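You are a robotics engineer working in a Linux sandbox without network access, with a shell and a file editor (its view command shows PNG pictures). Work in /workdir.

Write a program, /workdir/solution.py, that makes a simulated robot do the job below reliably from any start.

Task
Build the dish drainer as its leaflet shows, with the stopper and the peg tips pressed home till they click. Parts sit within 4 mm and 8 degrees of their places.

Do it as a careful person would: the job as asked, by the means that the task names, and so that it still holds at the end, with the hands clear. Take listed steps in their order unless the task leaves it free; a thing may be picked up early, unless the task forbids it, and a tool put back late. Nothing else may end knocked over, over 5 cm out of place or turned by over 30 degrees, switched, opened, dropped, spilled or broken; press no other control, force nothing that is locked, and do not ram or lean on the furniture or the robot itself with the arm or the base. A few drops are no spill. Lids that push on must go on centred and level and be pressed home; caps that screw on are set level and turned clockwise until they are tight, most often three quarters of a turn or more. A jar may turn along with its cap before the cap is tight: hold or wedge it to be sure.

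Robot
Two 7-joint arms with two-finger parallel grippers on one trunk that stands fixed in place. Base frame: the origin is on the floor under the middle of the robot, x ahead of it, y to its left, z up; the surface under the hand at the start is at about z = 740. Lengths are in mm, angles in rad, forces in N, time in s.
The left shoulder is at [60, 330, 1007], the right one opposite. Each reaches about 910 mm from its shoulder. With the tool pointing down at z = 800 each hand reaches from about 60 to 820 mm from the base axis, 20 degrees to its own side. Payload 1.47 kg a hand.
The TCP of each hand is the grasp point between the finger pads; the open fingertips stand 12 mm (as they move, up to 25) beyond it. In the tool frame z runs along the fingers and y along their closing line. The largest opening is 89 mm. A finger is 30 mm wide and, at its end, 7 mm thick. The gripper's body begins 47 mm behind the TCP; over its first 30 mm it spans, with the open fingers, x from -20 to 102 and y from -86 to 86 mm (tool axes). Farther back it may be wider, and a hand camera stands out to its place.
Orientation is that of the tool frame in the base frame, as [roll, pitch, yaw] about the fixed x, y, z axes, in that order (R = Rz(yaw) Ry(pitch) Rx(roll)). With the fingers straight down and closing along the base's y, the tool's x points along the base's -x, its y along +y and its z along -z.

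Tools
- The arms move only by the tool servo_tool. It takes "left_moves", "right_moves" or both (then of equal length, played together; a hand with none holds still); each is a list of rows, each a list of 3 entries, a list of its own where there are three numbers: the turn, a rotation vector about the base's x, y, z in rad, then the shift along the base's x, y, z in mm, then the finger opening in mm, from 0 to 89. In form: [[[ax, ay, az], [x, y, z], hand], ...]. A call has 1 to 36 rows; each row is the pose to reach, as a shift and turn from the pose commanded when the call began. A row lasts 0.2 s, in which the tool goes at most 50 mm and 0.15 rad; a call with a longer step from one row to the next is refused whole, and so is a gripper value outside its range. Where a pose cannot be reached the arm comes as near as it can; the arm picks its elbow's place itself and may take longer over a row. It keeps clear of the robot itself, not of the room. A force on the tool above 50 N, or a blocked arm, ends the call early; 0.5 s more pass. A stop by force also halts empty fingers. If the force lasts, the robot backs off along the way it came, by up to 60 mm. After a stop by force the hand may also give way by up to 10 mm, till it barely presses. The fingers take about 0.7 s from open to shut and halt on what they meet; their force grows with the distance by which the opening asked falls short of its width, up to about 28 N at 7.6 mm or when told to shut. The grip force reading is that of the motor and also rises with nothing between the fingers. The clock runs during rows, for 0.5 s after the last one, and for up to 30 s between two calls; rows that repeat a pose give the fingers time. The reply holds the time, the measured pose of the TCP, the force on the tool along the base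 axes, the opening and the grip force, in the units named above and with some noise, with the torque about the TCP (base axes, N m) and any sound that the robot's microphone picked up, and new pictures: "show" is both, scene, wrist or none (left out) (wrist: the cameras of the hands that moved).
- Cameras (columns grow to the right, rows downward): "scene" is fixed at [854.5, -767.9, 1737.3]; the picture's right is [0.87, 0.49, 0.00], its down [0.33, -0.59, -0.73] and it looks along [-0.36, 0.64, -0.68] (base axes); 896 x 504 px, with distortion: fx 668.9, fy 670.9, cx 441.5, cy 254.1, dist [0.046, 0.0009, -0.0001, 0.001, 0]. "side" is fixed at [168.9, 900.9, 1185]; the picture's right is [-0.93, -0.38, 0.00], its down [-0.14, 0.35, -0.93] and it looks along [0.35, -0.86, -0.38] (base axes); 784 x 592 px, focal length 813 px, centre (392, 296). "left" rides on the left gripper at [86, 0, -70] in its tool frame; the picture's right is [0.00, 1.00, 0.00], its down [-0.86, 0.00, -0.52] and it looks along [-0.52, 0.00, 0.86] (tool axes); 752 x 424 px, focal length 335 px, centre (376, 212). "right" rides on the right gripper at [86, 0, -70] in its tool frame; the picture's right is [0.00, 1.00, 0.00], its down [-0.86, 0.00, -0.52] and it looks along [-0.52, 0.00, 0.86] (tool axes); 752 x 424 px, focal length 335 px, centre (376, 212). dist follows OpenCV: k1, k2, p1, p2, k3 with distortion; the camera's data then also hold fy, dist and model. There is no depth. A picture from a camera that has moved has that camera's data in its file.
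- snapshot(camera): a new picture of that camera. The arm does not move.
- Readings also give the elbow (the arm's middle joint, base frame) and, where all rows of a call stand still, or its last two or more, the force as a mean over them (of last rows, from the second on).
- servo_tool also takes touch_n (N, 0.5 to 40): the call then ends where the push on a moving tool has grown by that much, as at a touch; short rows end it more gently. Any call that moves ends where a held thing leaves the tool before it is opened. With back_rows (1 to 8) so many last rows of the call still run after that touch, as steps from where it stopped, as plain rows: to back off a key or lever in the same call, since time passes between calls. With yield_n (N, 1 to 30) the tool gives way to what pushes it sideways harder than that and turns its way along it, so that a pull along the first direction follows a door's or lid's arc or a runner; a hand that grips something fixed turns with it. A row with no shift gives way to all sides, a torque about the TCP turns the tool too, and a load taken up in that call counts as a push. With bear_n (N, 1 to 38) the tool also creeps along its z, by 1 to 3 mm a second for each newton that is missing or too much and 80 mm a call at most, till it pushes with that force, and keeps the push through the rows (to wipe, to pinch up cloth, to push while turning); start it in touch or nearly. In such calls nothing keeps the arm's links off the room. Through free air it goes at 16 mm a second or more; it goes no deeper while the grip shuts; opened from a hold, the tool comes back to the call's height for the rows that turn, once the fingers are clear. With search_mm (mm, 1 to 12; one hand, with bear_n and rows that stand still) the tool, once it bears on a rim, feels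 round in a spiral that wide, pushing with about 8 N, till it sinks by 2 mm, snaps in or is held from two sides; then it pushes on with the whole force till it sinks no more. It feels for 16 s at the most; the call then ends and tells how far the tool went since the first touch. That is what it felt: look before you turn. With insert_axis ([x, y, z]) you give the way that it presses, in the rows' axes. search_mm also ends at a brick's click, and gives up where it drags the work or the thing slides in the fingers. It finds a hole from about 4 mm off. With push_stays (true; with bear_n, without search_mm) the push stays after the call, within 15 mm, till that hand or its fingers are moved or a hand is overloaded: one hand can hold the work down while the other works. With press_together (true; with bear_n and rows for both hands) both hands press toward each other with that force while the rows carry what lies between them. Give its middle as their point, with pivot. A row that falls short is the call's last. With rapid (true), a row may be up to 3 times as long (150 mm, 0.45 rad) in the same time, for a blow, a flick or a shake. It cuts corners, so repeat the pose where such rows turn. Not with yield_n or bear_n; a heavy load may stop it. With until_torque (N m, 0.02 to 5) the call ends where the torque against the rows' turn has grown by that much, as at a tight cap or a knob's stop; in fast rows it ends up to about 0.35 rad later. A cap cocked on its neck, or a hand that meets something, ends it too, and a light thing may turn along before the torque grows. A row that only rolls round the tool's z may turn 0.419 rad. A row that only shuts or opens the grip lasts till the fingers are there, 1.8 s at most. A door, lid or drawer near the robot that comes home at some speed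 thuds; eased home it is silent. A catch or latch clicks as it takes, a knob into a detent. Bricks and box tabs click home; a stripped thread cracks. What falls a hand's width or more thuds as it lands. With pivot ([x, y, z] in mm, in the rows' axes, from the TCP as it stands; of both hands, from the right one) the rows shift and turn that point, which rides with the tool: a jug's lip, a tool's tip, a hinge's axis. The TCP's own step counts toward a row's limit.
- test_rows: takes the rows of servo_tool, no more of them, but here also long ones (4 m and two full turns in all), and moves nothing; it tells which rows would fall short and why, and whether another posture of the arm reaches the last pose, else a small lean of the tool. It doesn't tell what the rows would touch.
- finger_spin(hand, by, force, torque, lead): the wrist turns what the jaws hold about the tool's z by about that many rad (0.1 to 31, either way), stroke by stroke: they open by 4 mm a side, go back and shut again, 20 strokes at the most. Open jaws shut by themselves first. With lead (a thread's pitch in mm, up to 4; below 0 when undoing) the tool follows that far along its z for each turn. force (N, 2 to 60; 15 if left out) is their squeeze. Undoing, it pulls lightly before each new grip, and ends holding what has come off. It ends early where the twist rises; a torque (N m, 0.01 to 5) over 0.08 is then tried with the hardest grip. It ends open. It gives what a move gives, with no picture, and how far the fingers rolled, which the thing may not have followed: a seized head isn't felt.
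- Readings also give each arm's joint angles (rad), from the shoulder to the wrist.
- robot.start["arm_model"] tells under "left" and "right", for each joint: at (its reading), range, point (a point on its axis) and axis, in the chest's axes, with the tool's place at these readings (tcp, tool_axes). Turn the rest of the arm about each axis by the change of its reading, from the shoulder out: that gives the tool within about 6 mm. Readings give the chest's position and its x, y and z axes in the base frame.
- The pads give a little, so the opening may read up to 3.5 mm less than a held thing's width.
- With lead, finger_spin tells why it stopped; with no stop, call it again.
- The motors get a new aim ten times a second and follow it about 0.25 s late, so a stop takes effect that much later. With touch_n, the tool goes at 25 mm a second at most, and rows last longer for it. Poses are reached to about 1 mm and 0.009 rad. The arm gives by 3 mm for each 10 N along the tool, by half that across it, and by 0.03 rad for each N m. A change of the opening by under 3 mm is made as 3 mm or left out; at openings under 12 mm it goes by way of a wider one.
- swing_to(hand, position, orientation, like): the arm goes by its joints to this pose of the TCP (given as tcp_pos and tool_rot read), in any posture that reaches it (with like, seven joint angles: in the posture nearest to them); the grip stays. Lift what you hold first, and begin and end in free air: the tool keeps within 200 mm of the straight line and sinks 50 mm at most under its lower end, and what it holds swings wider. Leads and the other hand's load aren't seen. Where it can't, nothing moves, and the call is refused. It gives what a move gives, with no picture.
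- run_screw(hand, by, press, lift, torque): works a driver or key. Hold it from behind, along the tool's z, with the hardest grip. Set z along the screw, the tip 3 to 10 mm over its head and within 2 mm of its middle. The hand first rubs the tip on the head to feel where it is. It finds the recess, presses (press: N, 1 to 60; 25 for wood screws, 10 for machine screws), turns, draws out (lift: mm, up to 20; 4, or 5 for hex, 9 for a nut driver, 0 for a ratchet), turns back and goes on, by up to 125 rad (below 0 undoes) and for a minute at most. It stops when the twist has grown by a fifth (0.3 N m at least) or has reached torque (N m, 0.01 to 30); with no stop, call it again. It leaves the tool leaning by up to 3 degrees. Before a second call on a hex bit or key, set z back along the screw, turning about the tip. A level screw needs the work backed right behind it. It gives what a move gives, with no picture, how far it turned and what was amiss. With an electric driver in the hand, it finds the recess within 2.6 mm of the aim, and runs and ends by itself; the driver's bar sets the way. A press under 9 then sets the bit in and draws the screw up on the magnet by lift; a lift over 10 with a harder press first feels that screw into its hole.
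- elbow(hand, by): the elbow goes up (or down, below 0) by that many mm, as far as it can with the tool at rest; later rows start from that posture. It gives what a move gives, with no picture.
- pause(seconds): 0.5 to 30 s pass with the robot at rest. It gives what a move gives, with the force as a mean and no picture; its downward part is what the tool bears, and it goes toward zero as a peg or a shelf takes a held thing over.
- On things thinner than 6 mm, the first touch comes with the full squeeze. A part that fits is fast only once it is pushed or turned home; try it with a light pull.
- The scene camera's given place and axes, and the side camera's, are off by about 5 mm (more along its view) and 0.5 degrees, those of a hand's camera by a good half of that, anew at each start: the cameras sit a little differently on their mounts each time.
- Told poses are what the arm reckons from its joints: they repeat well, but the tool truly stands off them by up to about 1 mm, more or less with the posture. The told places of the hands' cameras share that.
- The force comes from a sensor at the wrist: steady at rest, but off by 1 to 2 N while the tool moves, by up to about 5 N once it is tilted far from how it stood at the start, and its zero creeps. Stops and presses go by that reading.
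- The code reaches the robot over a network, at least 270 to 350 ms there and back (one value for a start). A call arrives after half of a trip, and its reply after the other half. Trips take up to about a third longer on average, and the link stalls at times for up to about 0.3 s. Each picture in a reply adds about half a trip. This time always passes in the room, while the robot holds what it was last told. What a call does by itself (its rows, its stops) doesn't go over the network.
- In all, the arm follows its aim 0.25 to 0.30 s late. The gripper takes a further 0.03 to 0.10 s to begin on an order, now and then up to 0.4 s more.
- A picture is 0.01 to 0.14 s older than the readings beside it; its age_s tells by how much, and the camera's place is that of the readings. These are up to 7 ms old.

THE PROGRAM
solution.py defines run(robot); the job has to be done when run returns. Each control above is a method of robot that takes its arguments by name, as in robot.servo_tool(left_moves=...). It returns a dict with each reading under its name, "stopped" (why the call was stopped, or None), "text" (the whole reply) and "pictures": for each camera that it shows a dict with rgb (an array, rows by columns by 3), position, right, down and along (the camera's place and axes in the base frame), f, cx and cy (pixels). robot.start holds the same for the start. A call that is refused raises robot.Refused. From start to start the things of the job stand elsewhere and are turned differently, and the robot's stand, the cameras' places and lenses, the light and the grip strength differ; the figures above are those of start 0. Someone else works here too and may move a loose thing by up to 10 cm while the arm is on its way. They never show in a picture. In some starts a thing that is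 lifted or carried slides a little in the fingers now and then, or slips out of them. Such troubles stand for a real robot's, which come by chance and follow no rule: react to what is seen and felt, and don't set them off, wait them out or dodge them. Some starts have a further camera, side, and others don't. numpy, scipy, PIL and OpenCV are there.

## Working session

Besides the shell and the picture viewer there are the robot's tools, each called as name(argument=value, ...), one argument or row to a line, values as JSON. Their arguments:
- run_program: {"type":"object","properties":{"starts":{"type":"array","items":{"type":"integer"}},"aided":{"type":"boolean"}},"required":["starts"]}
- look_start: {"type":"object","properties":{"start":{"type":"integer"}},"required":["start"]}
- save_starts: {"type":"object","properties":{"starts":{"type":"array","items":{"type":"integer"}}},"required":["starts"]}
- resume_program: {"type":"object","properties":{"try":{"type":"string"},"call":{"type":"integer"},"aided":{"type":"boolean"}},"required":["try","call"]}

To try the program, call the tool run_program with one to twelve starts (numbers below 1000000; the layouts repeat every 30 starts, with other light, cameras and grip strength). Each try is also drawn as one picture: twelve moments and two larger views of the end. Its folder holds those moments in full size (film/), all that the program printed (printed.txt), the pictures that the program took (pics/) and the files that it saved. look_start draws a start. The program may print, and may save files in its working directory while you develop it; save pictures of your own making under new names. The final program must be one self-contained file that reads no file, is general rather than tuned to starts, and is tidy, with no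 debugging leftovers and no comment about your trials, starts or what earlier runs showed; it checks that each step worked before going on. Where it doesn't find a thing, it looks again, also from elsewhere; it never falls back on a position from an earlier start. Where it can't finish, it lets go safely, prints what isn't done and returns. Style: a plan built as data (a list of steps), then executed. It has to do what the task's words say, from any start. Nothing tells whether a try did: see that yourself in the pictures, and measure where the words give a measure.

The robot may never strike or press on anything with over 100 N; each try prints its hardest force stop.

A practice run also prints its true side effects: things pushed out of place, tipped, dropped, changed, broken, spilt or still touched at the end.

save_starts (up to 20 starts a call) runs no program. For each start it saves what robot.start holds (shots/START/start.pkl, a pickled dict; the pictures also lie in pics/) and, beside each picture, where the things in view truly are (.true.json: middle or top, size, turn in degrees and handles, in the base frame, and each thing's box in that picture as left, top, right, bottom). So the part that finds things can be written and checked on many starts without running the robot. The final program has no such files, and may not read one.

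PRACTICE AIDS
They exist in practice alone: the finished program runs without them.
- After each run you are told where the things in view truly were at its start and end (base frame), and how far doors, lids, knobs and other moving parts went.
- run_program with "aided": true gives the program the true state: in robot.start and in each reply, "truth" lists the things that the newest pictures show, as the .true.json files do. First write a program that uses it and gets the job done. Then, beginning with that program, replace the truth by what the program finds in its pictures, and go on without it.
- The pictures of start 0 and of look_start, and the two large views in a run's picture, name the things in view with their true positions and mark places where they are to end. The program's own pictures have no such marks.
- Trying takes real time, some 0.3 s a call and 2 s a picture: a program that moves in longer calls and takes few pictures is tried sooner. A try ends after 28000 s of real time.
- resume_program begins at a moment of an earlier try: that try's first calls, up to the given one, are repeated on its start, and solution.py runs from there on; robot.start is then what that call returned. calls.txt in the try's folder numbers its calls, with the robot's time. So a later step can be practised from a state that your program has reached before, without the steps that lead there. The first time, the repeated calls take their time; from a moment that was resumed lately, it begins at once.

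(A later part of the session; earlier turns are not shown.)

```bash
cd /workdir && sed -n 1,330p src/70_job.py
```

```text
# ---------------------------------------------------------------- the job

LOOKOUTS = [np.array([x, y, TABLE_Z]) for x in (420, 740) for y in (0, -320, 320)]


class Job:
    def __init__(self, robot):
        self.robot = robot
        self.hands = left, right = Hand(robot, "left", 1), Hand(robot, "right", -1)
        left.other, right.other = right, left
        self.room, self.tray, self.placed, self.pressed_home = Room(), None, {}, set()

    def load(self, hand):
        return next(iter(self.room.carried_by(hand)), None)

    def way(self, hand, target):
        if not self.tray:
            return [target]
        load = self.load(hand)
        return self.room.route(hand, hand.aim, target, max(hand.opening, hand.asked), load, load and load.local)

    def park(self, hand):
        for _ in range(6):
            if hand.is_at(hand.home):
                return
            try:
                hand.follow(self.way(hand, hand.home))
                return hand.unwind()
            except Stuck:
                self.sidestep(hand)
        raise Stuck(f"the {hand.name} hand cannot get home")

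    def sidestep(self, hand):
        """Take a step that a stuck arm can still take, towards home if possible."""
        load = self.load(hand)
        cloud, boxes = self.room.obstacles(hand, load), [box.moved(load.local) for box in load.kind.solids] if load else []
        steps = [shift(*way) @ hand.aim for way in circle(100, 0, n=8)] + hand.poses([hand.home], 150)[0][:1]
        for step in sorted(steps, key=lambda T: norm(T[:3, 3] - hand.home[:3, 3])):
            if all(hand.clearance(T, hand.asked, cloud, boxes) > 5 for T in hand.poses([step], 10)[0]) and hand.can_follow([step]):
                return hand.move(step)

    def travel(self, hand, target):
        if not self.load(hand.other):
            self.park(hand.other)
        if hand.wound and not self.load(hand):
            self.park(hand)
        way = self.way(hand, target)
        if way and not hand.can_follow(way):
            self.park(hand)
            way = self.way(hand, target)
        hand.follow(way)

    def try_travel(self, hand, target, margin=15):
        """Go to a pose if that is in reach and clear by this margin. Tells whether the hand is there."""
        load = self.load(hand)
        if min(hand.reach(target)) < 0 or hand.clearance(target, max(hand.opening, hand.asked), self.room.obstacles(hand, load)) < margin:
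            return False
        with suppress(Trouble):
            if hand.wound and not load:
                self.park(hand)
            for _ in range(2):
                way = self.way(hand, target)
                if not way or hand.can_follow(way):
                    hand.follow(way)
                    return True
                if hand.is_at(hand.home):
                    break
                self.park(hand)
        return False

    def look_at(self, hand, point, distance, heading=0.0, tilt=0.0):
        self.travel(hand, hand.within_reach(hand.viewpoint(point, distance, heading, tilt * DEG)))
        return hand.look()

    def review(self, point, distance):
        """Pictures of a point from up to four sides, taken from this distance where there is room for it."""
        hand, views = min(self.hands, key=lambda h: norm(h.shoulder - point)), []
        try:
            self.park(hand.other)
        except Trouble:
            hand = hand.other
        hand.asked = 89.0
        for spin, tilt in ((0, 31), (60, 8), (-60, 8), (20, 55)):
            heading = hand.facing(point) + hand.side * spin * DEG
            for farther in (0, 50, 100, 160):
                tool = hand.within_reach(hand.viewpoint(point, distance + farther, heading, tilt * DEG))
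                if self.try_travel(hand, tool, 25):
                    views.append(hand.look())
                    break
        return views

    def survey(self):
        """Find the tray and everything around it."""
        room, views = self.room, []
        for hand in self.hands:
            hand.asked = 14.0
            self.park(hand)
        for heading in (0, -20, 20):
            views += [self.look_at(hand, (x, y * hand.side, TABLE_Z), distance, heading * DEG, tilt) for hand in self.hands
                      for x, y, distance, tilt in ((400, 370, 400, 31), (400, 150, 400, 31), (700, 130, 430, 51), (700, 340, 430, 51))]
            self.tray = room.spot(TRAY, Survey(views, *WORK_AREA), np.arange(-125, -55, 1.0) * DEG, leniency=1.6)
            if self.tray:
                break
        else:
            raise Trouble("the tray is nowhere to be seen")
        for hand in self.hands[::-1]:
            views += self.calibrate(hand, views)
        behind = apply(self.tray.T, (0, 200, 0))[:2]
        room.spot(LEAFLET, Survey(views, behind - (130, 230), behind + (260, 230)), yaw_of(self.tray.T) + np.arange(-30, 30, 1.0) * DEG)
        for point in [None] + LOOKOUTS:
            survey = Survey(views if point is None else self.review(point, 330), *WORK_AREA)
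            for kind, wanted in STOCK:
                for _ in range(wanted - len(room.all(kind))):
                    room.spot(kind, survey)
            if all(len(room.all(kind)) == wanted for kind, wanted in STOCK):
                return

    def calibrate(self, hand, earlier):
        middle = self.tray.T[:3, 3]
        views = [self.look_at(hand, middle, distance, hand.facing(middle) + hand.side * spin * DEG, tilt)
                 for distance, spin, tilt in ((310, -95, 0), (300, -30, 25), (310, 95, 0), (330, 20, 55))]
        self.tray.T = fit(TRAY, self.tray.T, views + [view for view in earlier if view.hand is hand], doubt(5, 1, 0.1, 1),
                          mount_sigma=(3, 3, 3, 0.006, 0.006, 0.006)).T
        return views

    def model_tray(self):
        """The holder covers the rim of its seat; from then on the parts on the tray count among its edges."""
        edges = [replace(edge, pieces=[apply(thing.local, piece) for piece in edge.pieces])
                 for thing in self.placed.values() if thing.kind in (RAIL, HOLDER, PEG) for edge in thing.kind.edges]
        self.tray.kind = replace(TRAY, edges=TRAY.edges[:-1] + edges) if HOLDER_STEP in self.placed else TRAY

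    def follow_tray(self, view):
        seen = fit(self.tray.kind, self.tray.T, [view], doubt(1, 0.2, yaw=0.2), hiding=self.room.boxes(self.tray))
        if seen.count >= 100 and seen.support >= (0.6 if self.tray.kind is TRAY else 0.5):
            self.tray.T = seen.T
        elif seen.count >= 200 and seen.support < 0.25:
            raise Trouble("the tray is not where it was")

    def check_tray(self):
        """Measure the tray anew from several sides, and give the pictures."""
        tray, views = self.tray, self.review(self.tray.T[:3, 3], 340)
        if views:
            for spread in (5, 1.5):
                found = self.room.refresh(tray, views, doubt(spread, yaw=spread / 3))
            print("  tray", xyy(tray.T), round(found.support, 2), found.count)  #D
            if found.disproves(TRAY):
                self.room.revise(views, tray.T[:3, 3])
        return views

    def view_from_aside(self, hand, point):
        """A list with a picture of a point at a hand, taken along its closing line by the other hand; empty if none can be had."""
        other, options = hand.other, []
        for distance, side, angle, (about, tilt) in product((320, 390, 460), (1, -1), (50, 75, 120), ((0, -20), (180, 80))):
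            tool = other.viewpoint(point, distance, heading_of(hand.T) + (side * angle + about) * DEG, tilt * DEG)
            options.append((distance / 100 + abs(angle - 90) / 45 + self.room.strain(other, tool, 0), tool))
        for cost, tool in sorted(options, key=lambda option: option[0]):
            if cost < math.inf and self.try_travel(other, tool):
                view = other.look()
                seen = fit(self.tray.kind, self.tray.T, [view], doubt(1.5, 0.5, yaw=0.3), hiding=self.room.boxes(self.tray))
                if seen.is_sure() and norm(seen.T[:3, 3] - self.tray.T[:3, 3]) > 3:
                    self.tray.T = seen.T
                elif seen.proves(TRAY):
                    view.tool = self.tray.T @ inverse(seen.T) @ view.tool
                self.park(other)
                return [view]
        return []

    def goal(self, step):
        """The place of a step's part, going by the parts that it rests on."""
        nominal = self.tray.T @ step.place
        offs = [untwist(inverse(nominal) @ self.placed[under].T @ inverse(under.place) @ step.place)
                for under in step.on if under in self.placed]
        return nominal @ twist(np.mean(offs, axis=0)) if offs else nominal

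    def is_home(self, step, thing, slack=0.0):
        """Whether a part is at its place. One that has to click is there only once it has clicked."""
        off = inverse(self.goal(step) @ step.kind.middle) @ thing.T @ step.kind.middle
        askew = abs(wrap(yaw_of(off), math.pi)) if step.kind.folds else 0
        near = norm(off[:2, 3]) < 4 + slack and -6 < off[2, 3] < 2.5 + slack and max(askew, lean_of(off)) < 7 * DEG
        return near and (step in self.pressed_home or not step.clicks)

    def recognise(self, thing, views):
        """Look for a part in the free places of the racks and of the tray. Tells whether it is in one."""
        room, kind = self.room, thing.kind
        seats = [(rack, rack.T @ half @ local) for rack in room.things for k, local in RACKED.get(rack.kind, ()) if k is kind
                 for half in rack.kind.turns()]
        seats += [(self.tray, self.goal(step)) for step in PLAN if step.kind is kind and step not in self.placed]
        fits = [(fit(kind, T, views, doubt(0.7, 3, 1.5, 0.5 * bool(kind.folds)), hiding=room.boxes()), host) for host, T in seats
                if all(norm(other.T[:3, 3] - T[:3, 3]) > 10 for other in room.all(kind))]
        found, host = max(fits, key=lambda pair: pair[0].merit(), default=(Fit(thing.T), None))
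        if found.is_sure():
            thing.attach(host)
            thing.T = found.T
        return found.is_sure()

    def inspect(self, kind, T):
        """Look from close by how a part lies, and give the fit."""
        room, thing = self.room, Thing(kind, T)
        room.things.append(thing)
        views = self.review(thing.middle(), max(190, 1.4 * kind.size))
        room.things.remove(thing)
        if not views:
            return Fit(T)
        guesses = [T, T @ kind.flip]
        if kind.small:
            guesses += [upright(*thing.middle(), yaw * DEG) @ turn(y=lean * DEG) @ inverse(kind.middle)
                        for lean in (0, 45, 90, 115) for yaw in (range(0, 360, 30) if lean else [0])]
        found = room.settle(thing, views, guesses, 2.5)
        frame = shift(*apply(found.T, kind.middle[:3, 3]))
        flat = fit(kind, kind.laid_flat(found.T), views, doubt(1.5, 1.5, yaw=1.5), frame, room.boxes())
        print("   inspected", xyy(found.T @ kind.middle), round(found.support, 2), found.count, 'flat', round(flat.support,2))  #D
        if found.count and flat.support > found.support - 0.04:
            found = flat
        NOTES.append((kind.name,found.T,[v.n for v in views],[(t.kind.name,t.T) for t in room.things]))  #D
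        return replace(found, T=found.T @ kind.flip) if kind.reversible and found.T[2, 2] < 0 else found

    def search(self, thing):
        """Look for a part around its last place, then all over the table. Tells whether it was found."""
        room, best = self.room, Fit(thing.T)
        thing.attach(None)
        room.things = [other for other in room.things if other is not thing]
        for point in [np.r_[thing.middle()[:2], TABLE_Z]] + LOOKOUTS:
            views = self.review(point, 350)
            if not views:
                continue
            room.revise(views, point)
            views = [view.ignoring(room.things) for view in views]
            NOTES.append((thing.kind.name,thing.T,[v.n for v in views],[(t.kind.name,t.T) for t in room.things]))  #D
            if self.recognise(thing, views):
                break
            hunch = room.discover(thing, views, point)
            if hunch.proves(thing.kind):
                best = max(best, self.inspect(thing.kind, hunch.T), key=Fit.merit)
            if best.is_sure():
                thing.T = best.T
                break
        else:
            thing.T = best.T
            if not best.proves(thing.kind, 0.85):
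                print(f"  Setback: the {thing.kind.name} is nowhere to be seen.")
                return False
        room.things.append(thing)
        print("  FOUND", thing.kind.name, xyy(thing.T @ thing.kind.middle), thing.host and thing.host.kind.name)  #D
        for step in PLAN:
            if step.kind is thing.kind and step not in self.placed and self.is_home(step, thing, 1.5):
                thing.attach(self.tray)
                self.placed[step] = thing
        return True

    def loose(self, kind):
        """The parts still to be placed: first those fallen onto the tray, then those that stand ready, then the rest."""
        def rank(thing):
            x, y, _ = apply(inverse(self.tray.T), thing.middle())
            return 0 if abs(x) < 200 and abs(y) < 130 else 1 if thing.stands() else 2

        things = [thing for thing in self.room.all(kind) if thing not in self.placed.values()]
        return sorted(things, key=lambda thing: (rank(thing), thing.T[0, 3]))

    def choose(self, step):
        """The part to take for a step, and how; where there is no way, the part to look for."""
        things, options = self.loose(step.kind), []
        for thing in things:
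            handling = Planner(self.room, self.hands, thing, self.goal(step), step.entry).first()
            if handling and handling.cost < 28:
                return thing, handling
            options += [(thing, handling)] if handling else []
        missing = things[0] if things else Thing(step.kind, self.tray.T)
        return min(options, key=lambda option: option[1].cost, default=(missing, None))

    def handle(self, step, thing, handling):
        """One go at a part. Whatever comes of it, the hands are empty afterwards."""
        attempts = [Attempt(self, step, thing, handling)]
        try:
            if handling.way is not None:
                attempts[0].push(handling.way)
            elif handling.rest is not None:
                attempts[0].pick()
                attempts[0].berth = handling.rest
            else:
                attempts[0].pick()
                while attempts[-1].turn is None:
                    attempts.append(attempts[-1].offer(last=len(attempts) > 1))
                    attempts[-1].pick(giver=attempts[-2])
                attempts[-1].put()
                attempts[-1].let_go()
                self.placed[step] = thing
        except (Trouble, self.robot.Refused) as trouble:
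            print(f"  Setback: {trouble}.")
        for attempt in attempts[::-1]:
            with suppress(Trouble, self.robot.Refused):
                attempt.leave()

    def carry_out(self, step):
        """Have goes at a step till it is done, and look for the part anew after each that fails."""
        idle = 0
        for _ in range(10):
            if step in self.placed or idle > 2 or any(under not in self.placed for under in step.on):
                return
            print(step.words)
            self.model_tray()
            thing, handling = self.choose(step)
            idle = 0 if handling else idle + 1
            if handling:
                self.handle(step, thing, handling)
            else:
                print(f"  Setback: there is no {step.kind.name} that can be taken.")
            if step not in self.placed:
                self.check_tray()
                if not self.search(thing) and not handling:
                    return

    def audit(self):
        """Look at all that has been placed once more."""
        views = self.check_tray()
        for step, thing in list(self.placed.items()):
            seen = self.room.refresh(thing, views, doubt(0.5, 0.7, 1, 0.5))
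            print("  audit", step.words[:9], round(seen.support, 2), seen.count, (untwist(inverse(self.goal(step)) @ thing.T) * (1, 1, 1, 57.3, 57.3, 57.3)).round(1))  #D
            if seen.disproves(step.kind, 2) or not self.is_home(step, thing, 2):
                del self.placed[step]
                self.search(thing)


NUDGES = sorted(product(1.3 * np.arange(-3, 4), 1.3 * np.arange(-2, 3), 1.6 * np.arange(-2, 3)),
                key=lambda n: n[0] ** 2 + 1.5 * n[1] ** 2 + 0.5 * n[2] ** 2)[:15]
ROUND_NUDGES = [(0, 0, 0), *circle(1.2, 0, n=6), *circle(2.3, 0, n=8)]
SETTLING = np.array([0.8, 0.5, 0.8, 0.1 * DEG, 0.7 * DEG, 0.1 * DEG])


class Attempt:
    """One hand's go at a part: it takes it, and puts it at its place or passes it on."""
```

```bash
cd /workdir && sed -n 331,600p src/70_job.py; cat build.sh; cat t35.py
```

```text
    def __init__(self, job, step, thing, handling):
        self.job, self.room, self.step, self.thing, self.kind = job, job.room, step, thing, thing.kind
        self.hand, self.grasp, self.turn = handling.hand, handling.grasp, handling.place
        self.lift, self.least_ends = self.kind.lift(self.grasp), 0.45 if self.kind.small else 0.6
        self.held = self.seen_as = inverse(self.grasp.tool)
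        self.at_part, self.taken_at, self.berth = False, None, None
        thing.T = thing.T @ handling.pick
        self.upright = self.grasp.usual and handling.meeting is None
        print("  pick", self.hand.name, 'usual' if self.grasp.usual else 'PUSH %s' % handling.way.round() if handling.way is not None else 'RELAY %s' % xyy(handling.rest) if handling.rest is not None else 'ODD', xyy(self.grasp.tool), round(handling.cost, 1), round(math.degrees(heading_of(self.on_part()))), 'pass' if self.turn is None else '')  #D

    def on_part(self, back=0.0):
        """The tool's pose for the grasp, drawn back by so much."""
        T = self.thing.T
        if not self.upright:
            return T @ self.grasp.backed(back)
        return raised(pose((T @ self.grasp.tool)[:3, 3], (level(T) @ self.grasp.tool)[:3, :3]), back)

    def over_goal(self, height):
        """The tool's pose that holds the part so high over its place."""
        return raised(self.job.goal(self.step) @ self.turn @ inverse(self.thing.local), height)

    def height(self):
        return self.thing.T[2, 3] - self.job.goal(self.step)[2, 3]

    def holds(self):
        return max(self.grasp.width - 4.5, 1.2) < self.hand.opening < self.grasp.width + 1.5

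    def check_hold(self):
        if not self.holds():
            raise Trouble(f"the {self.kind.name} has left the fingers")

    def bad_grasp(self, words):
        """The trouble to raise where another grasp should be tried."""
        self.room.shunned.append((self.hand, self.taken_at))
        return Trouble(words)

    def confirm(self):
        """Check that the part is where it was, and measure it."""
        room, thing, views = self.room, self.thing, [self.hand.look()]
        kind, host, before, frame = thing.kind, thing.host, thing.T, shift(*thing.middle())
        if host is self.hand.other:
            gone = room.refresh(thing, views, doubt(1.2, 1.2, 0.7, 0.7), frame).disproves(kind)
        elif host:
            gone = not room.refresh(host, views, doubt(1, yaw=0.3)).proves(host.kind)
            gone &= room.refresh(thing, views, doubt(0.4, lean=0.5, yaw=0.5)).disproves(kind)
        else:
            seen = room.refresh(thing, views, doubt(2, yaw=1.5), None if thing.stands() else frame)
            gone = seen.disproves(kind, 1.7 if kind.small else 1) or norm(untwist(inverse(before) @ thing.T) / doubt(5, 5, 5, 3.5)) > 1
        if gone:
            raise self.bad_grasp(f"the {kind.name} is not where it was")

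    def approach(self):
        hand = self.hand
        hand.asked, self.taken_at = self.grasp.opening, self.on_part()
        try:
            self.job.travel(hand, hand.within_reach(self.on_part(max(self.lift, 60))))
        except Trouble as trouble:
            raise self.bad_grasp(str(trouble))
        self.confirm()
        hand.move(self.on_part(self.lift))
        self.at_part = True
        if not hand.feel(self.on_part(), 6) and (self.upright or norm(hand.T[:3, 3] - self.on_part()[:3, 3]) > 2):
            raise self.bad_grasp("the fingers met something")

    def push(self, way):
        self.thing.pushes += 1
        self.approach()
        self.hand.feel(shift(*way) @ self.hand.aim, 6)
        self.thing.T = self.hand.T @ inverse(self.grasp.tool)

    def pick(self, giver=None):
        hand, thing = self.hand, self.thing
        self.approach()
        self.confirm()
        hand.grip(self.grasp.width - 12, level(thing.T) @ self.grasp.tool if self.upright else self.on_part())
        print("  gripped", hand.opening, hand.force)  #D
        if not self.holds():
            raise self.bad_grasp(f"the fingers did not close on the {self.kind.name}")
        rise, self.berth = self.lift if thing.stands() else 5, None if giver else thing.T
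        thing.host, thing.local = hand, self.held
        if giver:
            giver.release()
        elif not hand.feel(raised(hand.aim, rise), 15):
            raise self.bad_grasp(f"the {self.kind.name} does not come free")
        self.check_hold()

    def measure_odd(self):
        """Find how a part sits in an odd grasp. Tells whether that is about as believed."""
        thing, view, before = self.thing, self.hand.look(), self.thing.T
        self.check_hold()
        pinch = view.tool @ shift(z=fingertip(self.grasp.width) - 4)
        guesses = [pinch @ turn(*axis * angle * DEG) @ inverse(pinch) @ before for axis in (AHEAD, SIDEWAYS) for angle in range(-42, 43, 6)]
        fits = [fit(self.kind, T, [view], doubt(1.5, 1.5, 2, 2), pinch, self.room.boxes(thing)) for T in guesses]
        found = max(fits, key=lambda f: f.merit() - norm(rotvec(inverse(before) @ f.T)) / 7)
        print("  odd", (untwist(inverse(pinch) @ found.T @ inverse(before) @ pinch) * (1, 1, 1, 57.3, 57.3, 57.3)).round(1), round(found.support, 2), found.count)  #D
        if found.is_sure():
            thing.T = found.T
        return norm(rotvec(inverse(before) @ thing.T)) < 8 * DEG

    def offer(self, last):
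        """Hold the part out to the other hand, and give that hand's attempt."""
        job, hand, thing = self.job, self.hand, self.thing
        job.park(hand.other)
        for _ in range(2):
            planner = Planner(self.room, job.hands, thing, job.goal(self.step), self.step.entry)
            for handling in planner.passes(hand, replace(self.grasp, tool=inverse(thing.local)), 2 * planner.LIMIT, last)[:5]:
                arrived = job.try_travel(hand, planner.lowered(handling, thing.local))
                self.check_hold()
                if arrived and not self.measure_odd():
                    break
                if arrived and hand.other.can_follow([thing.T @ handling.pick @ handling.grasp.backed(by) for by in (60, 0)]):
                    return Attempt(job, self.step, thing, handling)
                self.room.shunned.append((hand, handling.meeting))
        raise self.bad_grasp(f"the {self.kind.name} cannot be passed on")

    def fit_held(self, T, view):
        """The fit of the held part about a pose: midway between the jaws, unless it clearly is not."""
        midway, loose = (fit(self.kind, T, [view], SETTLING * (1, play, 1, 1, 1, 1), view.tool, self.room.boxes(self.thing))
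                         for play in (0.1, 1))
        return loose if loose.support > midway.support + 0.1 else midway

    def measure(self):
        """Look at the part and its place. Tells whether it still sits in the fingers as it did."""
        thing, view = self.thing, self.hand.look()
        self.check_hold()
        self.job.follow_tray(view)
        for under in self.step.on:
            self.room.refresh(self.job.placed[under], [view], doubt(0.3, 0.3, 0.3, 0.2))
        seen = self.fit_held(view.tool @ self.held, view)
        thing.T = seen.T
        slide = norm((untwist(thing.local @ inverse(self.seen_as)) / SETTLING)[::2])
        return seen.ends >= self.least_ends and slide < (3.2 if thing.kind is HOLDER else 2.2)

    def measure_afresh(self):
        """Find how a part that has slid sits now, with the help of the other hand's camera."""
        hand, thing, kind = self.hand, self.thing, self.kind
        hand.feel(hand.within_reach(raised(hand.aim, max(0, self.step.entry + 45 - self.height()))), 15)
        aside = [] if kind.small else self.job.view_from_aside(hand, apply(thing.T, (0, 0, 0.3 * kind.height)))
        own = hand.look()
        self.check_hold()
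        frame, hiding = upright(*own.tool[:3, 3], heading_of(own.tool)), self.room.boxes(thing)
        gripped = inverse(frame) @ own.tool @ inverse(self.grasp.tool)
        sigma = SETTLING * ((0.6, 1, 2, 1, 1, 1) if kind.small else (1.5, 1, 2, 2, 2, 2))
        sigma += 0 if self.grasp.usual else doubt(0.7, 0, 1, 1)
        fits = [fit(kind, frame @ shift(z=-down) @ turn(y=swing * DEG) @ gripped, [own] + aside, sigma, frame, hiding)
                for down in range(-3, 25, 3) for swing in ([0] if kind.small else range(-18, 19, 3))]
        best = max(fits, key=lambda f: f.support + f.ends / 2 - norm(untwist(inverse(frame) @ f.T @ inverse(gripped)) / SETTLING) / 400)
        if not best.proves(kind, 1.4 if kind.small else 1):
            raise Trouble(f"it is not clear how the {kind.name} sits in the fingers")
        thing.T = best.T
        print("  afresh", len(aside), (untwist(thing.local @ self.grasp.tool) * (1, 1, 1, 57.3, 57.3, 57.3)).round(1), round(best.support, 2), round(best.ends, 2))  #D
        alone = self.fit_held(thing.T, own)
        self.held, self.seen_as, self.least_ends = thing.local, inverse(own.tool) @ alone.T, min(self.least_ends, 0.6 * alone.ends)

    def line_up(self):
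        """Bring the part close over its place. Tells whether it sits in the fingers as believed."""
        entry, heading = self.step.entry, heading_of(self.over_goal(0))
        back = 15 if self.kind.small else 0
        self.job.travel(self.hand, shift(-back * math.cos(heading), -back * math.sin(heading)) @ self.over_goal(entry + 25))
        return self.measure() and self.hand.feel(self.over_goal(entry + 3), 3) | (self.height() < entry + 5) and self.measure()

    def enter(self, nudges, depth):
        """Lower the part gently, at one nudge after the other. Tells whether it went in by this depth."""
        hand, step = self.hand, self.step
        length = step.kind.skin[:, :2].max()
        for ahead, aside, swing in nudges:
            near = upright(*self.job.goal(step)[:3, 3], heading_of(hand.T)) @ shift(x=length)
            nudge = near @ upright(ahead, aside, 0, swing / (2 * length)) @ inverse(near)
            hand.move(nudge @ self.over_goal(max(self.height(), step.entry + 2.5)))
            hand.feel(nudge @ self.over_goal(step.entry - 5), 3, step=1)
            print("  probe", self.height() < step.entry - 4.5, round(self.height() - step.entry, 1), hand.force, (inverse(self.job.goal(self.step)) @ self.thing.T)[:2, 3].round(1))  #D
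            self.check_hold()
            if self.height() < step.entry - depth:
                return True
            if self.height() > step.entry + 3:
                return False
            hand.move(raised(hand.aim, 3))
        return False

    def seat(self):
        """Push the part home. Tells whether it got there."""
        hand, step = self.hand, self.step
        if "snap" not in hand.heard and hand.feel(raised(hand.aim, -self.height() - 12), 8, step=3):
            return step.clicks and "snap" in hand.heard
        print("  touch at", round(self.height(), 1), hand.force, (inverse(self.job.goal(step)) @ self.thing.T)[:2, 3].round(1))  #D
        for force in (step.press, 1.25 * step.press):
            if "snap" in hand.heard if step.clicks else abs(self.height()) < 2.5:
                return True
            hand.press(force)
            print("  pressed to", round(self.height(), 1), hand.force, hand.heard)  #D
            if step.clicks and abs(self.height()) > 6:
                break
        return "snap" in hand.heard if step.clicks else self.height() < 0.3 * step.entry

    def put(self):
        """Bring the part home. After a miss it is measured afresh, and its place is felt for."""
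        self.hand.heard, nudges, depth = "", NUDGES if self.kind.folds else ROUND_NUDGES, 2.0
        for go in range(5):
            if go:
                self.measure_afresh()
            if (self.line_up() or go > 2) and self.enter(nudges if go else nudges[:1], depth):
                if self.seat():
                    self.job.pressed_home.add(self.step)
                    return
                depth = 2.0 if self.step.clicks else 3.5
        raise Trouble(f"the {self.kind.name} does not go home")

    def release(self):
        """Open the fingers and draw them clear of the part."""
        hand = self.hand
        hand.grip(self.grasp.opening)
        if self.thing.host is hand:
            self.thing.attach(None)
            if not self.upright:
                hand.move(raised(hand.aim, 4))
        back = raised(hand.aim, self.lift) if self.upright else hand.aim @ inverse(self.grasp.tool) @ self.grasp.backed(self.lift + 15)
        self.at_part = False
        hand.move(back if min(hand.reach(back)) > -3 else hand.within_reach(back))

    def let_go(self):
        """Leave the part at its place, and check that it stays there."""
        job, step, thing = self.job, self.step, self.thing
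        self.release()
        thing.attach(job.tray)
        thing.T = job.goal(step)
        seen = self.room.refresh(thing, [self.hand.look()], doubt(0.7, 1.5, 1, 1))
        off = untwist(inverse(job.tray.T @ step.place) @ thing.T)  #D
        print("  rests", off[:3].round(1), np.degrees(off[3:]).round(1), round(seen.support, 2))  #D
        if step.clicks:
            thing.T = job.goal(step)
            if seen.disproves(self.kind, 2):
                job.check_tray()
        elif seen.disproves(self.kind, 1.4) or not job.is_home(step, thing):
            raise Trouble(f"the {self.kind.name} is not seen at its place")

    def leave(self):
        """Let go safely. A part that is still held is set down, on its berth if possible."""
        hand, thing = self.hand, self.thing
        if thing.host is hand:
            hand.grip(hand.asked)
            if self.holds():
                hand.feel(hand.within_reach(raised(hand.aim, max(0, self.step.entry + 25 - self.height()))), 15)
                if self.berth is not None:
                    self.job.try_travel(hand, raised(self.berth @ inverse(thing.local), self.lift), 0)
                hand.feel(raised(hand.aim, TABLE_Z - 2 - lowest(self.kind.solids, thing.T)), 4)
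        if self.at_part:
            self.release()


def run(robot):
    job = Job(robot)
    try:
        job.survey()
        for _ in range(2):
            for step in PLAN:
                job.carry_out(step)
            job.audit()
            if len(job.placed) == len(PLAN):
                break
    except (Trouble, robot.Refused) as trouble:
        print(f"Stopped: {trouble}.")
    for hand in job.hands:
        with suppress(Trouble, robot.Refused):
            job.park(hand)
    undone = [step.words for step in PLAN if step not in job.placed]
    print(f"Not done: {'; '.join(undone)}." if undone else "The dish drainer is built.")
#!/bin/bash
cd /workdir
if [ "$1" = final ]; then cat src/[0-8]*.py | grep -v '  #D$' > solution.py; else cat src/[0-8]*.py debug_tail.py > solution.py; fi
if [ -n "$2" ]; then cat $2 >> solution.py; fi
python3 -c "import solution" && wc -l solution.py
from lib import *
from scipy.optimize import least_squares
def told(p): return pose(p['position'],Rotation.from_matrix(np.array([p['right'],p['down'],p['along']]).T).as_matrix())
def axes(R,name,q):
    m=R.start['arm_model'][name]; M=pose(R.start['chest position'],np.array(R.start['chest axes']).T); out=[]
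    for at,p,a,x in zip(m['at'],m['point'],m['axis'],q):
        out.append((apply(M,p),M[:3,:3]@a)); M=M@shift(*p)@turn(*np.array(a)*(x-at))@shift(*-np.array(p))
    return out
def observations(R,ns,T):
    obs=[]
    for n in ns:
        v=R.view(n); h=v.hand; m0=next(x[4] for x in R.views if x[1]==h.name); keep=h.mount
        f=fit(TRAY,T,[v],doubt(5,3,.5,1)); f=fit(TRAY,f.T,[v],doubt(3,2,.5,1)); f=fit(TRAY,f.T,[v],doubt(3,3,1,1))
        X,U,N,W=[],[],[],[]
        for looks,x,nr,tr in v.samples(TRAY,f.T,[]):
            o,c=v.nearest_edges(looks,x,nr,2.0); X.append(apply(inverse(f.T),x)); U.append(v.project(x)[0]+nr*o[:,None]); N.append(nr); W.append(np.sqrt(tr*c/(1+(o/0.8)**2)**2))
        q=next(l for l in R.log[n-2::-1] if l[0] in('servo_tool','swing_to'))[2][h.name+'_joint angles']
        obs.append((told(R.log[n-1][2]['pictures'][h.name]),axes(R,h.name,q),*map(np.concatenate,(X,U,N,W)),v.f,v.centre))
    return obs
def solve(obs,T,sig):
    def res(z):
        x=z*sig; r=[]
        for C,ax,X,U,N,W,f,c in obs:
            for (p,a),dq in zip(ax[::-1],x[12:19][::-1]): C=shift(*p)@turn(*a*dq)@shift(*-p)@C
            cam=Camera(C@twist(x[6:12]),f*(1+x[19]),c); uv=cam.project(apply(T@twist(x[:6]),X))[0]; d=(uv-c)/f; uv=uv+x[21]*f*d*(d*d).sum(1)[:,None]
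            r.append((((uv-U)*N).sum(1)+x[20])*W)
        return np.r_[np.concatenate(r),z]
    s=least_squares(res,np.zeros(22),method='lm'); w=np.concatenate([o[5] for o in obs]); x=s.x*sig
    return math.sqrt((s.fun[:-22]**2).sum()/(w**2).sum()),x,T@twist(x[:6])
if __name__=='__main__':
  for d in sys.argv[1:]:
    R=Run(d); cal=[f for f in R.fits if f[10].startswith('calibrate')]
    for n,name,T,fT,sup,cnt,sigma,frame,hid,views,who in cal:
        obs=observations(R,[v[0] for v in views],fT); print(d,views[0][1],round(sup,2))
        for label,j,f in(('mount',1e-7,1e-7),('joints',.002,1e-7),('lens',1e-7,.01),('both',.002,.01)):
            e,x,Tn=solve(obs,upright(*fT[:2,3],740,yaw_of(fT)),np.r_[doubt(5,1,.1,1),3,3,3,.006,.006,.006,[j]*7,f,.3,f])
            print('  ',label,round(e,2),xyy(Tn),(x[6:12]*(1,1,1,1e3,1e3,1e3)).round(1),(x[12:19]*1e3).round(1),x[[19,21]]*100)
```

```bash
cd /workdir && cat lib.py debug_tail.py ed.py ev.sh lf.sh t14.py t17.py t28.py t30.py; ls; ls runs | tail -30; df -h . | tail -1
```

```text
import glob,time,pickle,sys
for f in sorted(glob.glob('/workdir/src/[0-8]*.py')): exec(compile(open(f).read(),f,'exec'))
from mont import mont
np.set_printoptions(suppress=True,precision=2,linewidth=170)
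def xyy(T): return np.r_[T[:3,3],np.degrees(yaw_of(T)),np.degrees(lean_of(T))].round(1)
def draw(view,items,centre=None,scale=1,size=None,gamma=1,hiding=()):
    w,h=size or (int(752*scale),int(424*scale)); u,v=view.project(np.array(centre,float))[0] if centre is not None else (376,212)
    M=np.array([[scale,0,w/2-scale*(u-.5)],[0,scale,h/2-scale*(v-.5)]])
    im=cv2.warpAffine(np.clip(view.rgb[...,::-1],0,255).astype(np.uint8),M,(w,h),flags=cv2.INTER_CUBIC); im=(255*(im/255.)**gamma).astype(np.uint8)
    for kind,T in items:
        for looks,X,n,t in view.samples(kind,T,list(hiding)):
            for p in (view.project(X)[0]-(u,v))*scale+(w/2,h/2): cv2.circle(im,(int(p[0]*16),int(p[1]*16)),12,(0,255,0) if kind.name not in('tip','divider') else (255,0,255),-1,cv2.LINE_AA,4)
    return im
class Hh:
    def boxes(s): return []
class Run:
    def __init__(s,d):
        if not d.startswith('runs'): d=sorted(glob.glob('/workdir/runs/'+d))[-1]
        s.d=d; s.__dict__.update(pickle.load(open(d+'/log.pkl','rb')))
        s.hands={n:Hh() for n in('left','right')}
        for k,(n,h) in enumerate(s.hands.items()): h.name=n; h.other=Hh(); h.mount=s.mounts[k] if s.mounts else None
        s.by={v[0]:v for v in s.views}
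        files=sorted((f for f in glob.glob(d+'/pics/*.png') if '/000_' not in f and ('left' in f or 'right' in f)),key=lambda f:int(f.split('/')[-1].split('_')[0]))[-len(s.views):]; s.files={v[0]:f for v,f in zip(s.views,files)}
    def view(s,n):
        _,name,T,op,m=s.by[n]; h=s.hands[name]; h.T=T; h.opening=op
        p=dict(next(l[2]['pictures'][name] for l in s.log[n-1::-1] if name in l[2].get('pictures',{}))); p['rgb']=cv2.imread(s.files[n])[...,::-1]
        o='left' if name=='right' else 'right'; r=next(l[2] for l in s.log[n-1::-1] if o+'_tcp_pos' in l[2])
        g=Hand.__new__(Hand); g.name=o; g.side=1; g.heard=''; g.read(r); h.other=g
        v=View(h,p); v.n=n; return v
    def survey_views(s): return [s.view(v[0]) for v in s.views[:16]]
KINDS={k.name:k for k in (TRAY,STOPPER,RAIL,HOOP,HOLDER,DIVIDER,PEG,TIP,HOOP_RACK,PEG_BLOCK,LEAFLET)}


# ---- debugging tail
import pickle, time, traceback, sys
np.set_printoptions(suppress=True, precision=2, linewidth=200)
def xyy(T): return np.r_[T[:3,3],np.degrees(yaw_of(T)),np.degrees(lean_of(T))].round(1)
LOG=[]; STATE={}
import builtins
LINES=[]
def print(*a,**k):
    LINES.append(' '.join(str(x) for x in a).replace('Setback:','TROUBLE').replace('dropped.','dropped'))
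    if 'TROUBLE' in LINES[-1] and LINES[-1]!='  TROUBLE dropped' or 'LOST' in LINES[-1]:
        STATE['bad']=STATE.get('bad',0)+1
        if STATE['bad']>STATE.get('most',9): STATE['most']=999; raise RuntimeError('too many troubles')

class Logged:
    def __init__(self, robot): self.r=robot; self.start=robot.start; self.Refused=robot.Refused; self.n=0; self.resumed()
    def resumed(self):
        if self.start.get('t')==0.0: return
        s=dict(self.r.pause(seconds=0.5)); s['pictures']={c:self.r.snapshot(camera=c)['pictures'][c] for c in('left','right')}
        s.setdefault('arm_model',self.start.get('arm_model') or {'left':{'point':[[60,330,0]]},'right':{'point':[[60,-330,0]]}}); self.start=s; STATE['start']=s
    def __getattr__(self, name):
        f=getattr(self.r,name)
        def call(**k):
            self.n+=1; STATE['n']=self.n
            try: r=f(**k)
            except self.Refused as e:
                LOG.append(('test_rows',k,{})); print('      #%d STOP REFUSED %s %s'%(self.n,name,e)); raise
            LOG.append((name,k,{a:({c:{x:y for x,y in p.items() if x!='rgb'} for c,p in b.items()} if a=='pictures' else b) for a,b in r.items()}))
            if r.get('truth'): STATE['truth']=r['truth']
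            if r.get('stopped') and 'as much as was asked' not in r['stopped']: print('      #%d STOP: %s'%(self.n,r['stopped'][:160]))
            if name=='test_rows' and 'fall short' in r['text']: print('      #%d TEST %s'%(self.n,r['text'][:200]))
            for l in r['text'].split('\n'):
                if l.startswith(('sound','heard')) or 'click' in l or 'thud' in l: print('      #%d %s'%(self.n,l[:200]))
            return r
        return call
_fit=fit
def fit(kind,T,views,sigma,frame=None,hiding=(),mount_sigma=None):
    f=_fit(kind,T,views,sigma,frame,hiding,mount_sigma)
    if len(views)<4 or mount_sigma is not None:
        d=untwist(inverse(T)@f.T)
        who=[sys._getframe(k).f_code.co_name for k in (1,2,3)]; who='<'.join(w for w in who if w!='refresh')
        print('    #%d fit %-9s %s d=%s %s sup %.2f e %.2f n %d %s'%(STATE['n'],kind.name,xyy(f.T),d[:3].round(1),np.degrees(d[3:]).round(1),f.support,f.ends,f.count,who))
        FITS.append((STATE['n'],kind.name,T,f.T,f.support,f.count,np.array(sigma),frame,[(b.T,b.half) for b in hiding],[(v.n,v.hand.name,v.tool,v.opening,v.hand.mount) for v in views],who))
    return f
FITS=[]; NOTES=[]
_vi=View.__init__
def _view_init(self,hand,picture):
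    _vi(self,hand,picture); self.n=STATE['n']; self.opening=hand.opening; VIEWS.append((self.n,hand.name,hand.T,hand.opening,hand.mount))
View.__init__=_view_init
VIEWS=[]
_ji=Job.__init__
def _job_init(self,robot):
    _ji(self,robot); STATE['job']=self; STATE['mount0']=[h.mount for h in self.hands]
Job.__init__=_job_init
_sv=Job.survey
def _survey(self):
    try: _sv(self)
    finally:
        for t in self.room.things:
            if t.host is None: print('  found',t.kind.name,xyy(t.T))
        for h,m in zip(self.hands,STATE['mount0']): print('  mount',untwist(inverse(m)@h.mount)*(1,1,1,1e3,1e3,1e3))
        STATE['things']=[(t.kind.name,t.T) for t in self.room.things]; STATE['mounts']=[h.mount for h in self.hands]
Job.survey=_survey
_run=run
def run(robot):
    t=time.process_time()
    try: _run(Logged(robot))
    except Exception as e: STATE['end']=repr(e); LINES.append(traceback.format_exc() if 'too many' not in repr(e) else '')
    finally:
        print('cpu',round(time.process_time()-t,1),'calls',STATE.get('n'))
        open('out.txt','w').write('\n'.join(LINES)+'\n'); builtins.print(STATE.get('end') or '',*LINES[-1:],'undone',[s.words[:9] for s in PLAN if s not in STATE['job'].placed][:4],sum('TROUBLE' in l for l in LINES),'troubles')
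        pickle.dump(dict(notes=NOTES,log=LOG,fits=FITS,views=VIEWS,things=STATE.get('things'),mounts=STATE.get('mounts'),start={k:v for k,v in STATE.get('start',robot.start).items() if k!='pictures'}),open('log.pkl','wb'))
def already(done):
    sv=Job.survey
    def survey(self):
        sv(self)
        for step in done:
            T=self.tray.T@step.place
            self.room.things[:]=[t for t in self.room.things if not(t.kind is step.kind and norm(t.T[:2,3]-T[:2,3])<25)]
            t=Thing(step.kind,T,self.tray); self.room.things.append(t); self.placed[step]=t
    Job.survey=survey
def sub(f,a,b,n=1):
    f='/workdir/src/'+f if '/' not in f else f
    s=open(f).read(); assert a in s,(f,a); open(f,'w').write(s.replace(a,b,n))
def cut(f,a,b,new):
    f='/workdir/src/'+f if '/' not in f else f
    s=open(f).read(); i=s.index(a); j=s.index(b,i) if b else len(s); open(f,'w').write(s[:i]+new+s[j:])
#!/bin/bash
# events of tries, terse
for d in /workdir/runs/$1; do echo "== ${d##*/}"; grep -v '^ *File\|^ *~\|^ *\^\|^    [a-z]\| fit \|probe\|touch at\|gripped\|found \|mount\|pressed\|tier\|rests\|audit\|usual\|heard: snap\|^$\|  tray \|inspected' $d/out.txt | sed 's/  */ /g; s/ \(on\|in\) \(its\|the\) .*//; s/would fall short: row [0-9, ]*(row [0-9]*://; s/(1 is at the shoulder); short.*//; s/TROUBLE dropped//; s/afresh.*/af/; s/STOP: stopped in row [0-9]* ([a-z ]*)://; s/; the commanded.*//; s/; short by.*//; s/^\([a-z][a-z]\)[a-z]* \([0-9]\)$/\1\2/' | cut -c1-${2:-100} | tr '\n' '|' | cut -c1-${3:-3500}; echo; done
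#!/bin/bash
# lf.sh run 'from' lines : log with the single fits only
f=$(ls -d /workdir/runs/$1 | tail -1)/out.txt
grep -v '^ *File\|^ *~\|^    [a-z]' $f | grep -v 'fit .* \(measure_afresh\|measure_odd\|settle\|sightings\|recognise\|fullness\|<\)' | grep -A$3 -m1 "$2" | sed 's/  */ /g; s/<.*//; s/ e [01]\.[0-9]*//' | cut -c1-${4:-125}
from t11 import *
# t14 run idx,... : draw notes (inspect ones)
ims=[]
for a in sys.argv[1:]:
    d,idx=a.split(':'); R=Run(d)
    if not idx: print(d,[(i,n[0],n[2][0],len(n[2])) for i,n in enumerate(R.notes)]); continue
    for i in idx.split(','):
        name,T,ns,known=R.notes[int(i)]; k=KINDS[name]; c=(T@k.middle)[:3,3]
        for n in ns:
            v=R.view(n); z=v.project(c)[1]
            im=draw(v,[(k,T)],c,min(5,z/335*260/max(k.size*1.4,60)),(290,260),hiding=[b for n_,t in known for b in Thing(KINDS[n_],t).boxes()]); cv2.putText(im,'%s %s %d'%(d[-2:],name,n),(3,14),0,0.5,(0,255,255),1); ims.append(im)
        ims+=[ims[-1]*0]*(4-len(ns))
if ims: mont(ims,cols=4)
from t13 import *
# t17 run:i,j : plan for the noted pose
for a in sys.argv[1:]:
    d,idx=a.split(':'); R=Run(d)
    for i in idx.split(','):
        name,T,ns,known=R.notes[int(i)]; k=KINDS[name]
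        if k.reversible and T[2,2]<0: T=T@k.flip
        room=Room(); room.things=[Thing(KINDS[n],t) for n,t in known]; th=Thing(k,T); room.things.append(th)
        room.berths=[t[:3,3] for n,t in R.things if n in("rail","holder","tip","stopper")]; tray=room.all(TRAY)[0]; step=next(s for s in PLAN if s.kind is k and not any(norm(t.T[:3,3]-(tray.T@s.place)[:3,3])<8 for t in room.all(k)))
        hands=hands_of(R); p=Planner(room,hands,th,tray.T@step.place,step.entry); gs=k.odd_grasps(T)
        gaps=[min(hands[0].clearance(T@g.backed(b),g.opening,p.cloud) for b in (0,20,40,60)) for g in gs]
        print(d,i,name,xyy(T@k.middle),len(gs),'grasps; gaps',np.sort(gaps)[::-1][:6].round(1),*plan(room,hands,th,tray.T@step.place,step.entry),flush=True)
from lib import *
# t28 run:n,n : draw the logged fits at these calls
ims=[]
for a in sys.argv[1:]:
    d,ns=a.split(':'); R=Run(d)
    for n in map(int,ns.split(',')):
        fs=[f for f in R.fits if f[0]==n and len(f[9])==1]
        f=fs[-1]; v=R.view(f[9][0][0]); v.hand.mount=f[9][0][4]
        im=draw(v,[(KINDS[g[1]],g[3]) for g in fs if g[1]!='tray'][-3:],hiding=[Box(a,b) for a,b in f[8]],scale=0.8); cv2.putText(im,'%s %d'%(R.d[-2:],n),(3,14),0,0.5,(0,255,255),1); ims.append(im)
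mont(ims,cols=2)
from lib import *
R=Run(sys.argv[1])
cal=[f for f in R.fits if f[10].startswith('calibrate')]
ims=[]
for n,name,T,fT,sup,cnt,sigma,frame,hid,views,who in cal:
    vs=[R.view(v[0]) for v in views]; h=vs[0].hand
    for v in vs:
        f=fit(TRAY,fT,[v],doubt(3,2,.5,1)); f=fit(TRAY,f.T,[v],doubt(3,2,.5,1))
        rep=R.log[v.n-1][2]; prev=next(l for l in R.log[v.n-2::-1] if l[0]=='servo_tool')[2]; k=h.name
        print(h.name,v.n,xyy(f.T),round(f.support,2),f.count,'tool',xyy(v.tool),'age',rep['pictures'][k].get('age_s'),'moved',np.subtract(rep.get(k+'_tcp_pos',prev[k+'_tcp_pos']),prev[k+'_tcp_pos']).round(1), np.array(prev[k+'_joint angles']).round(1))
        if k=='left': ims.append(draw(v,[(TRAY,fT)],scale=0.6))
mont(ims,cols=3)
ba.py
build.sh
cal1.py
cal2.py
cal3.py
calls.py
data
debug_tail.py
dev.py
e.py
ed.py
ev.sh
exp1.py
exp2.py
exp3.py
exp4.py
exp5.py
exp6.py
exp7.py
exp8.py
final_v1.py
g1.py
geo.py
jl.py
l1.py
lf.sh
lg.sh
lib.py
mont.py
pics
runs
shots
sm.sh
solution.py
src
src_bak26
src_bak_039
st.py
start0
t1.py
t10.py
t11.py
t12.py
t13.py
t14.py
t15.py
t16.py
t17.py
t18.py
t19.py
t2.py
t20.py
t21.py
t22.py
t23.py
t24.py
t25.py
t26.py
t27.py
t28.py
t29.py
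t3.py
t30.py
t31.py
t32.py
t33.py
t34.py
t35.py
t36.py
t4.py
t5.py
t6.py
t7.py
t8.py
t9.py
tune.py
v1.py
view
033_start29
033_start7
034_start7
035_start7
036_start7
037_start7
038_start35
038_start37
038_start50
038_start51
038_start57
038_start58
039_start30
039_start31
039_start32
039_start33
039_start55
039_start59
040_start34
040_start36
040_start38
040_start39
040_start40
040_start41
041_start39
041_start41
041_start42
041_start43
041_start44
041_start45
/dev/vda        252G  7.9G   74G  10% /
```

```bash
cd /workdir && time python3 t35.py '041*43' '041*39' '041*44' 2>&1 | tail -40
```

```text
041*43 right 0.54
   mount 1.55 [455.  116.1 738.  -89.6   0.4] [  2.9  -7.4   3.1 -10.3  -9.9  -6.9] [ 0.  0. -0. -0.  0.  0. -0.] [-0.  0.]
   joints 0.33 [453.1 114.9 740.8 -90.1   0.1] [ 0.6 -2.2 -0.8 -1.3 -0.9 -1.6] [-0.   8.7 -1.5 -5.6  3.7  6.6 -0.1] [-0.  0.]
   lens 1.54 [455.1 116.1 738.1 -89.6   0.4] [  2.4  -7.4   6.1 -10.2  -8.2  -6.8] [-0.  0. -0. -0.  0.  0. -0.] [-1.15  0.08]
   both 0.33 [453.  114.8 740.8 -90.1   0.1] [ 0.7 -2.2 -0.8 -1.4 -1.3 -1.5] [-0.   8.7 -1.5 -5.5  3.7  6.6 -0. ] [-0.07  0.11]
041*43 left 0.86
   mount 0.28 [452.1 115.3 740.4 -90.    0. ] [-2.8 -0.2  3.2  2.3 -2.8 -5.1] [ 0. -0.  0.  0. -0.  0.  0.] [-0. -0.]
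   joints 0.26 [451.7 115.4 740.2 -90.1   0. ] [-2.9 -0.   3.   2.8 -2.6 -4.7] [ 0.   0.5  0.5  0.3 -0.3  0.1  0.4] [-0. -0.]
   lens 0.27 [452.1 115.4 740.4 -90.    0.1] [-2.6 -0.1  3.5  2.5 -3.4 -5. ] [ 0. -0.  0.  0. -0.  0. -0.] [-0.08 -0.08]
   both 0.26 [451.7 115.3 740.3 -90.1   0. ] [-2.8  0.1  3.5  3.1 -3.  -4.7] [ 0.   0.6  0.7  0.1 -0.3  0.3  0.4] [-0.15 -0.06]
041*39 right 0.78
   mount 0.37 [501.7  14.8 741.3 -89.9   0. ] [ 2.5 -1.9  1.3  3.4  2.2  1.8] [ 0.  0. -0. -0.  0. -0. -0.] [-0. -0.]
   joints 0.31 [501.9  14.7 740.2 -90.    0. ] [ 1.9 -2.5  1.8  1.8  4.1  1.2] [ 0.   1.3 -0.8 -0.1  0.5 -0.7 -0. ] [-0. -0.]
   lens 0.37 [501.7  14.8 741.3 -89.9   0.1] [ 2.3 -1.9  1.6  3.4  2.8  1.8] [-0.  0. -0. -0.  0. -0.  0.] [-0.06 -0.11]
   both 0.31 [501.9  14.7 740.2 -89.9   0. ] [ 1.9 -2.6  1.8  1.8  4.3  1.1] [ 0.   1.2 -0.8 -0.1  0.5 -0.7 -0. ] [ 0.06 -0.09]
041*39 left 0.88
   mount 0.28 [502.5  14.3 740.8 -89.9   0.1] [-2.1 -1.5  1.4  1.   1.   0.4] [ 0.  0.  0.  0.  0. -0.  0.] [ 0. -0.]
   joints 0.25 [502.   13.5 740.4 -90.    0.1] [-2.3 -1.5  1.6  1.2  1.8  1.7] [-0.2  0.7  1.3 -0.3  0.7 -0.3  0. ] [ 0. -0.]
   lens 0.28 [502.4  14.3 740.8 -89.9   0.1] [-2.1 -1.5  1.2  1.   1.   0.4] [ 0. -0.  0.  0.  0. -0.  0.] [ 0.13 -0.07]
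   both 0.25 [502.   13.5 740.4 -90.    0.1] [-2.3 -1.5  1.3  1.2  1.8  1.8] [-0.2  0.7  1.4 -0.3  0.7 -0.3  0. ] [ 0.17 -0.11]
041*44 right 0.81
   mount 0.35 [452.4  14.  739.6 -90.    0.2] [-5.2  0.9 -2.  -0.8  7.9 -4.6] [ 0. -0.  0. -0. -0.  0. -0.] [ 0. -0.]
   joints 0.32 [452.2  14.8 740.1 -90.    0.1] [-4.8  1.6 -2.3  0.7  6.3 -3.7] [-0.1  1.   1.2 -1.6 -0.2  0.5 -0.9] [ 0. -0.]
   lens 0.35 [452.4  14.  739.6 -90.    0.2] [-5.2  1.  -2.7 -0.7  7.6 -4.6] [-0. -0.  0. -0. -0.  0.  0.] [ 0.29 -0.06]
   both 0.32 [452.3  14.8 740.2 -90.    0.1] [-4.9  1.6 -2.   0.9  6.6 -3.7] [-0.1  0.8  1.1 -1.7 -0.3  0.5 -0.9] [-0.03 -0.14]
041*44 left 0.84
   mount 0.43 [452.3  14.5 741.  -89.8   0.1] [ 2.2 -1.6 -6.   0.8 -2.  -2.5] [-0. -0.  0.  0. -0. -0. -0.] [-0. -0.]
   joints 0.38 [452.   13.5 739.9 -90.    0.1] [ 1.6 -1.9 -5.4  0.9  0.  -0.6] [-0.2  1.3  2.  -0.5 -0.2 -0.9  0. ] [-0. -0.]
   lens 0.43 [452.3  14.5 741.1 -89.8   0.1] [ 2.4 -1.6 -5.   0.9 -2.7 -2.5] [-0.  0.  0.  0. -0. -0. -0.] [-0.35 -0.03]
   both 0.36 [452.1  13.3 740.1 -90.1   0.1] [ 2.  -1.6 -3.6  1.8 -1.3 -0.5] [-0.2  1.5  2.3 -1.  -0.3 -0.9 -0.1] [-0.58 -0.19]
real	0m15.329s
user	0m23.833s
sys	0m0.163s
```

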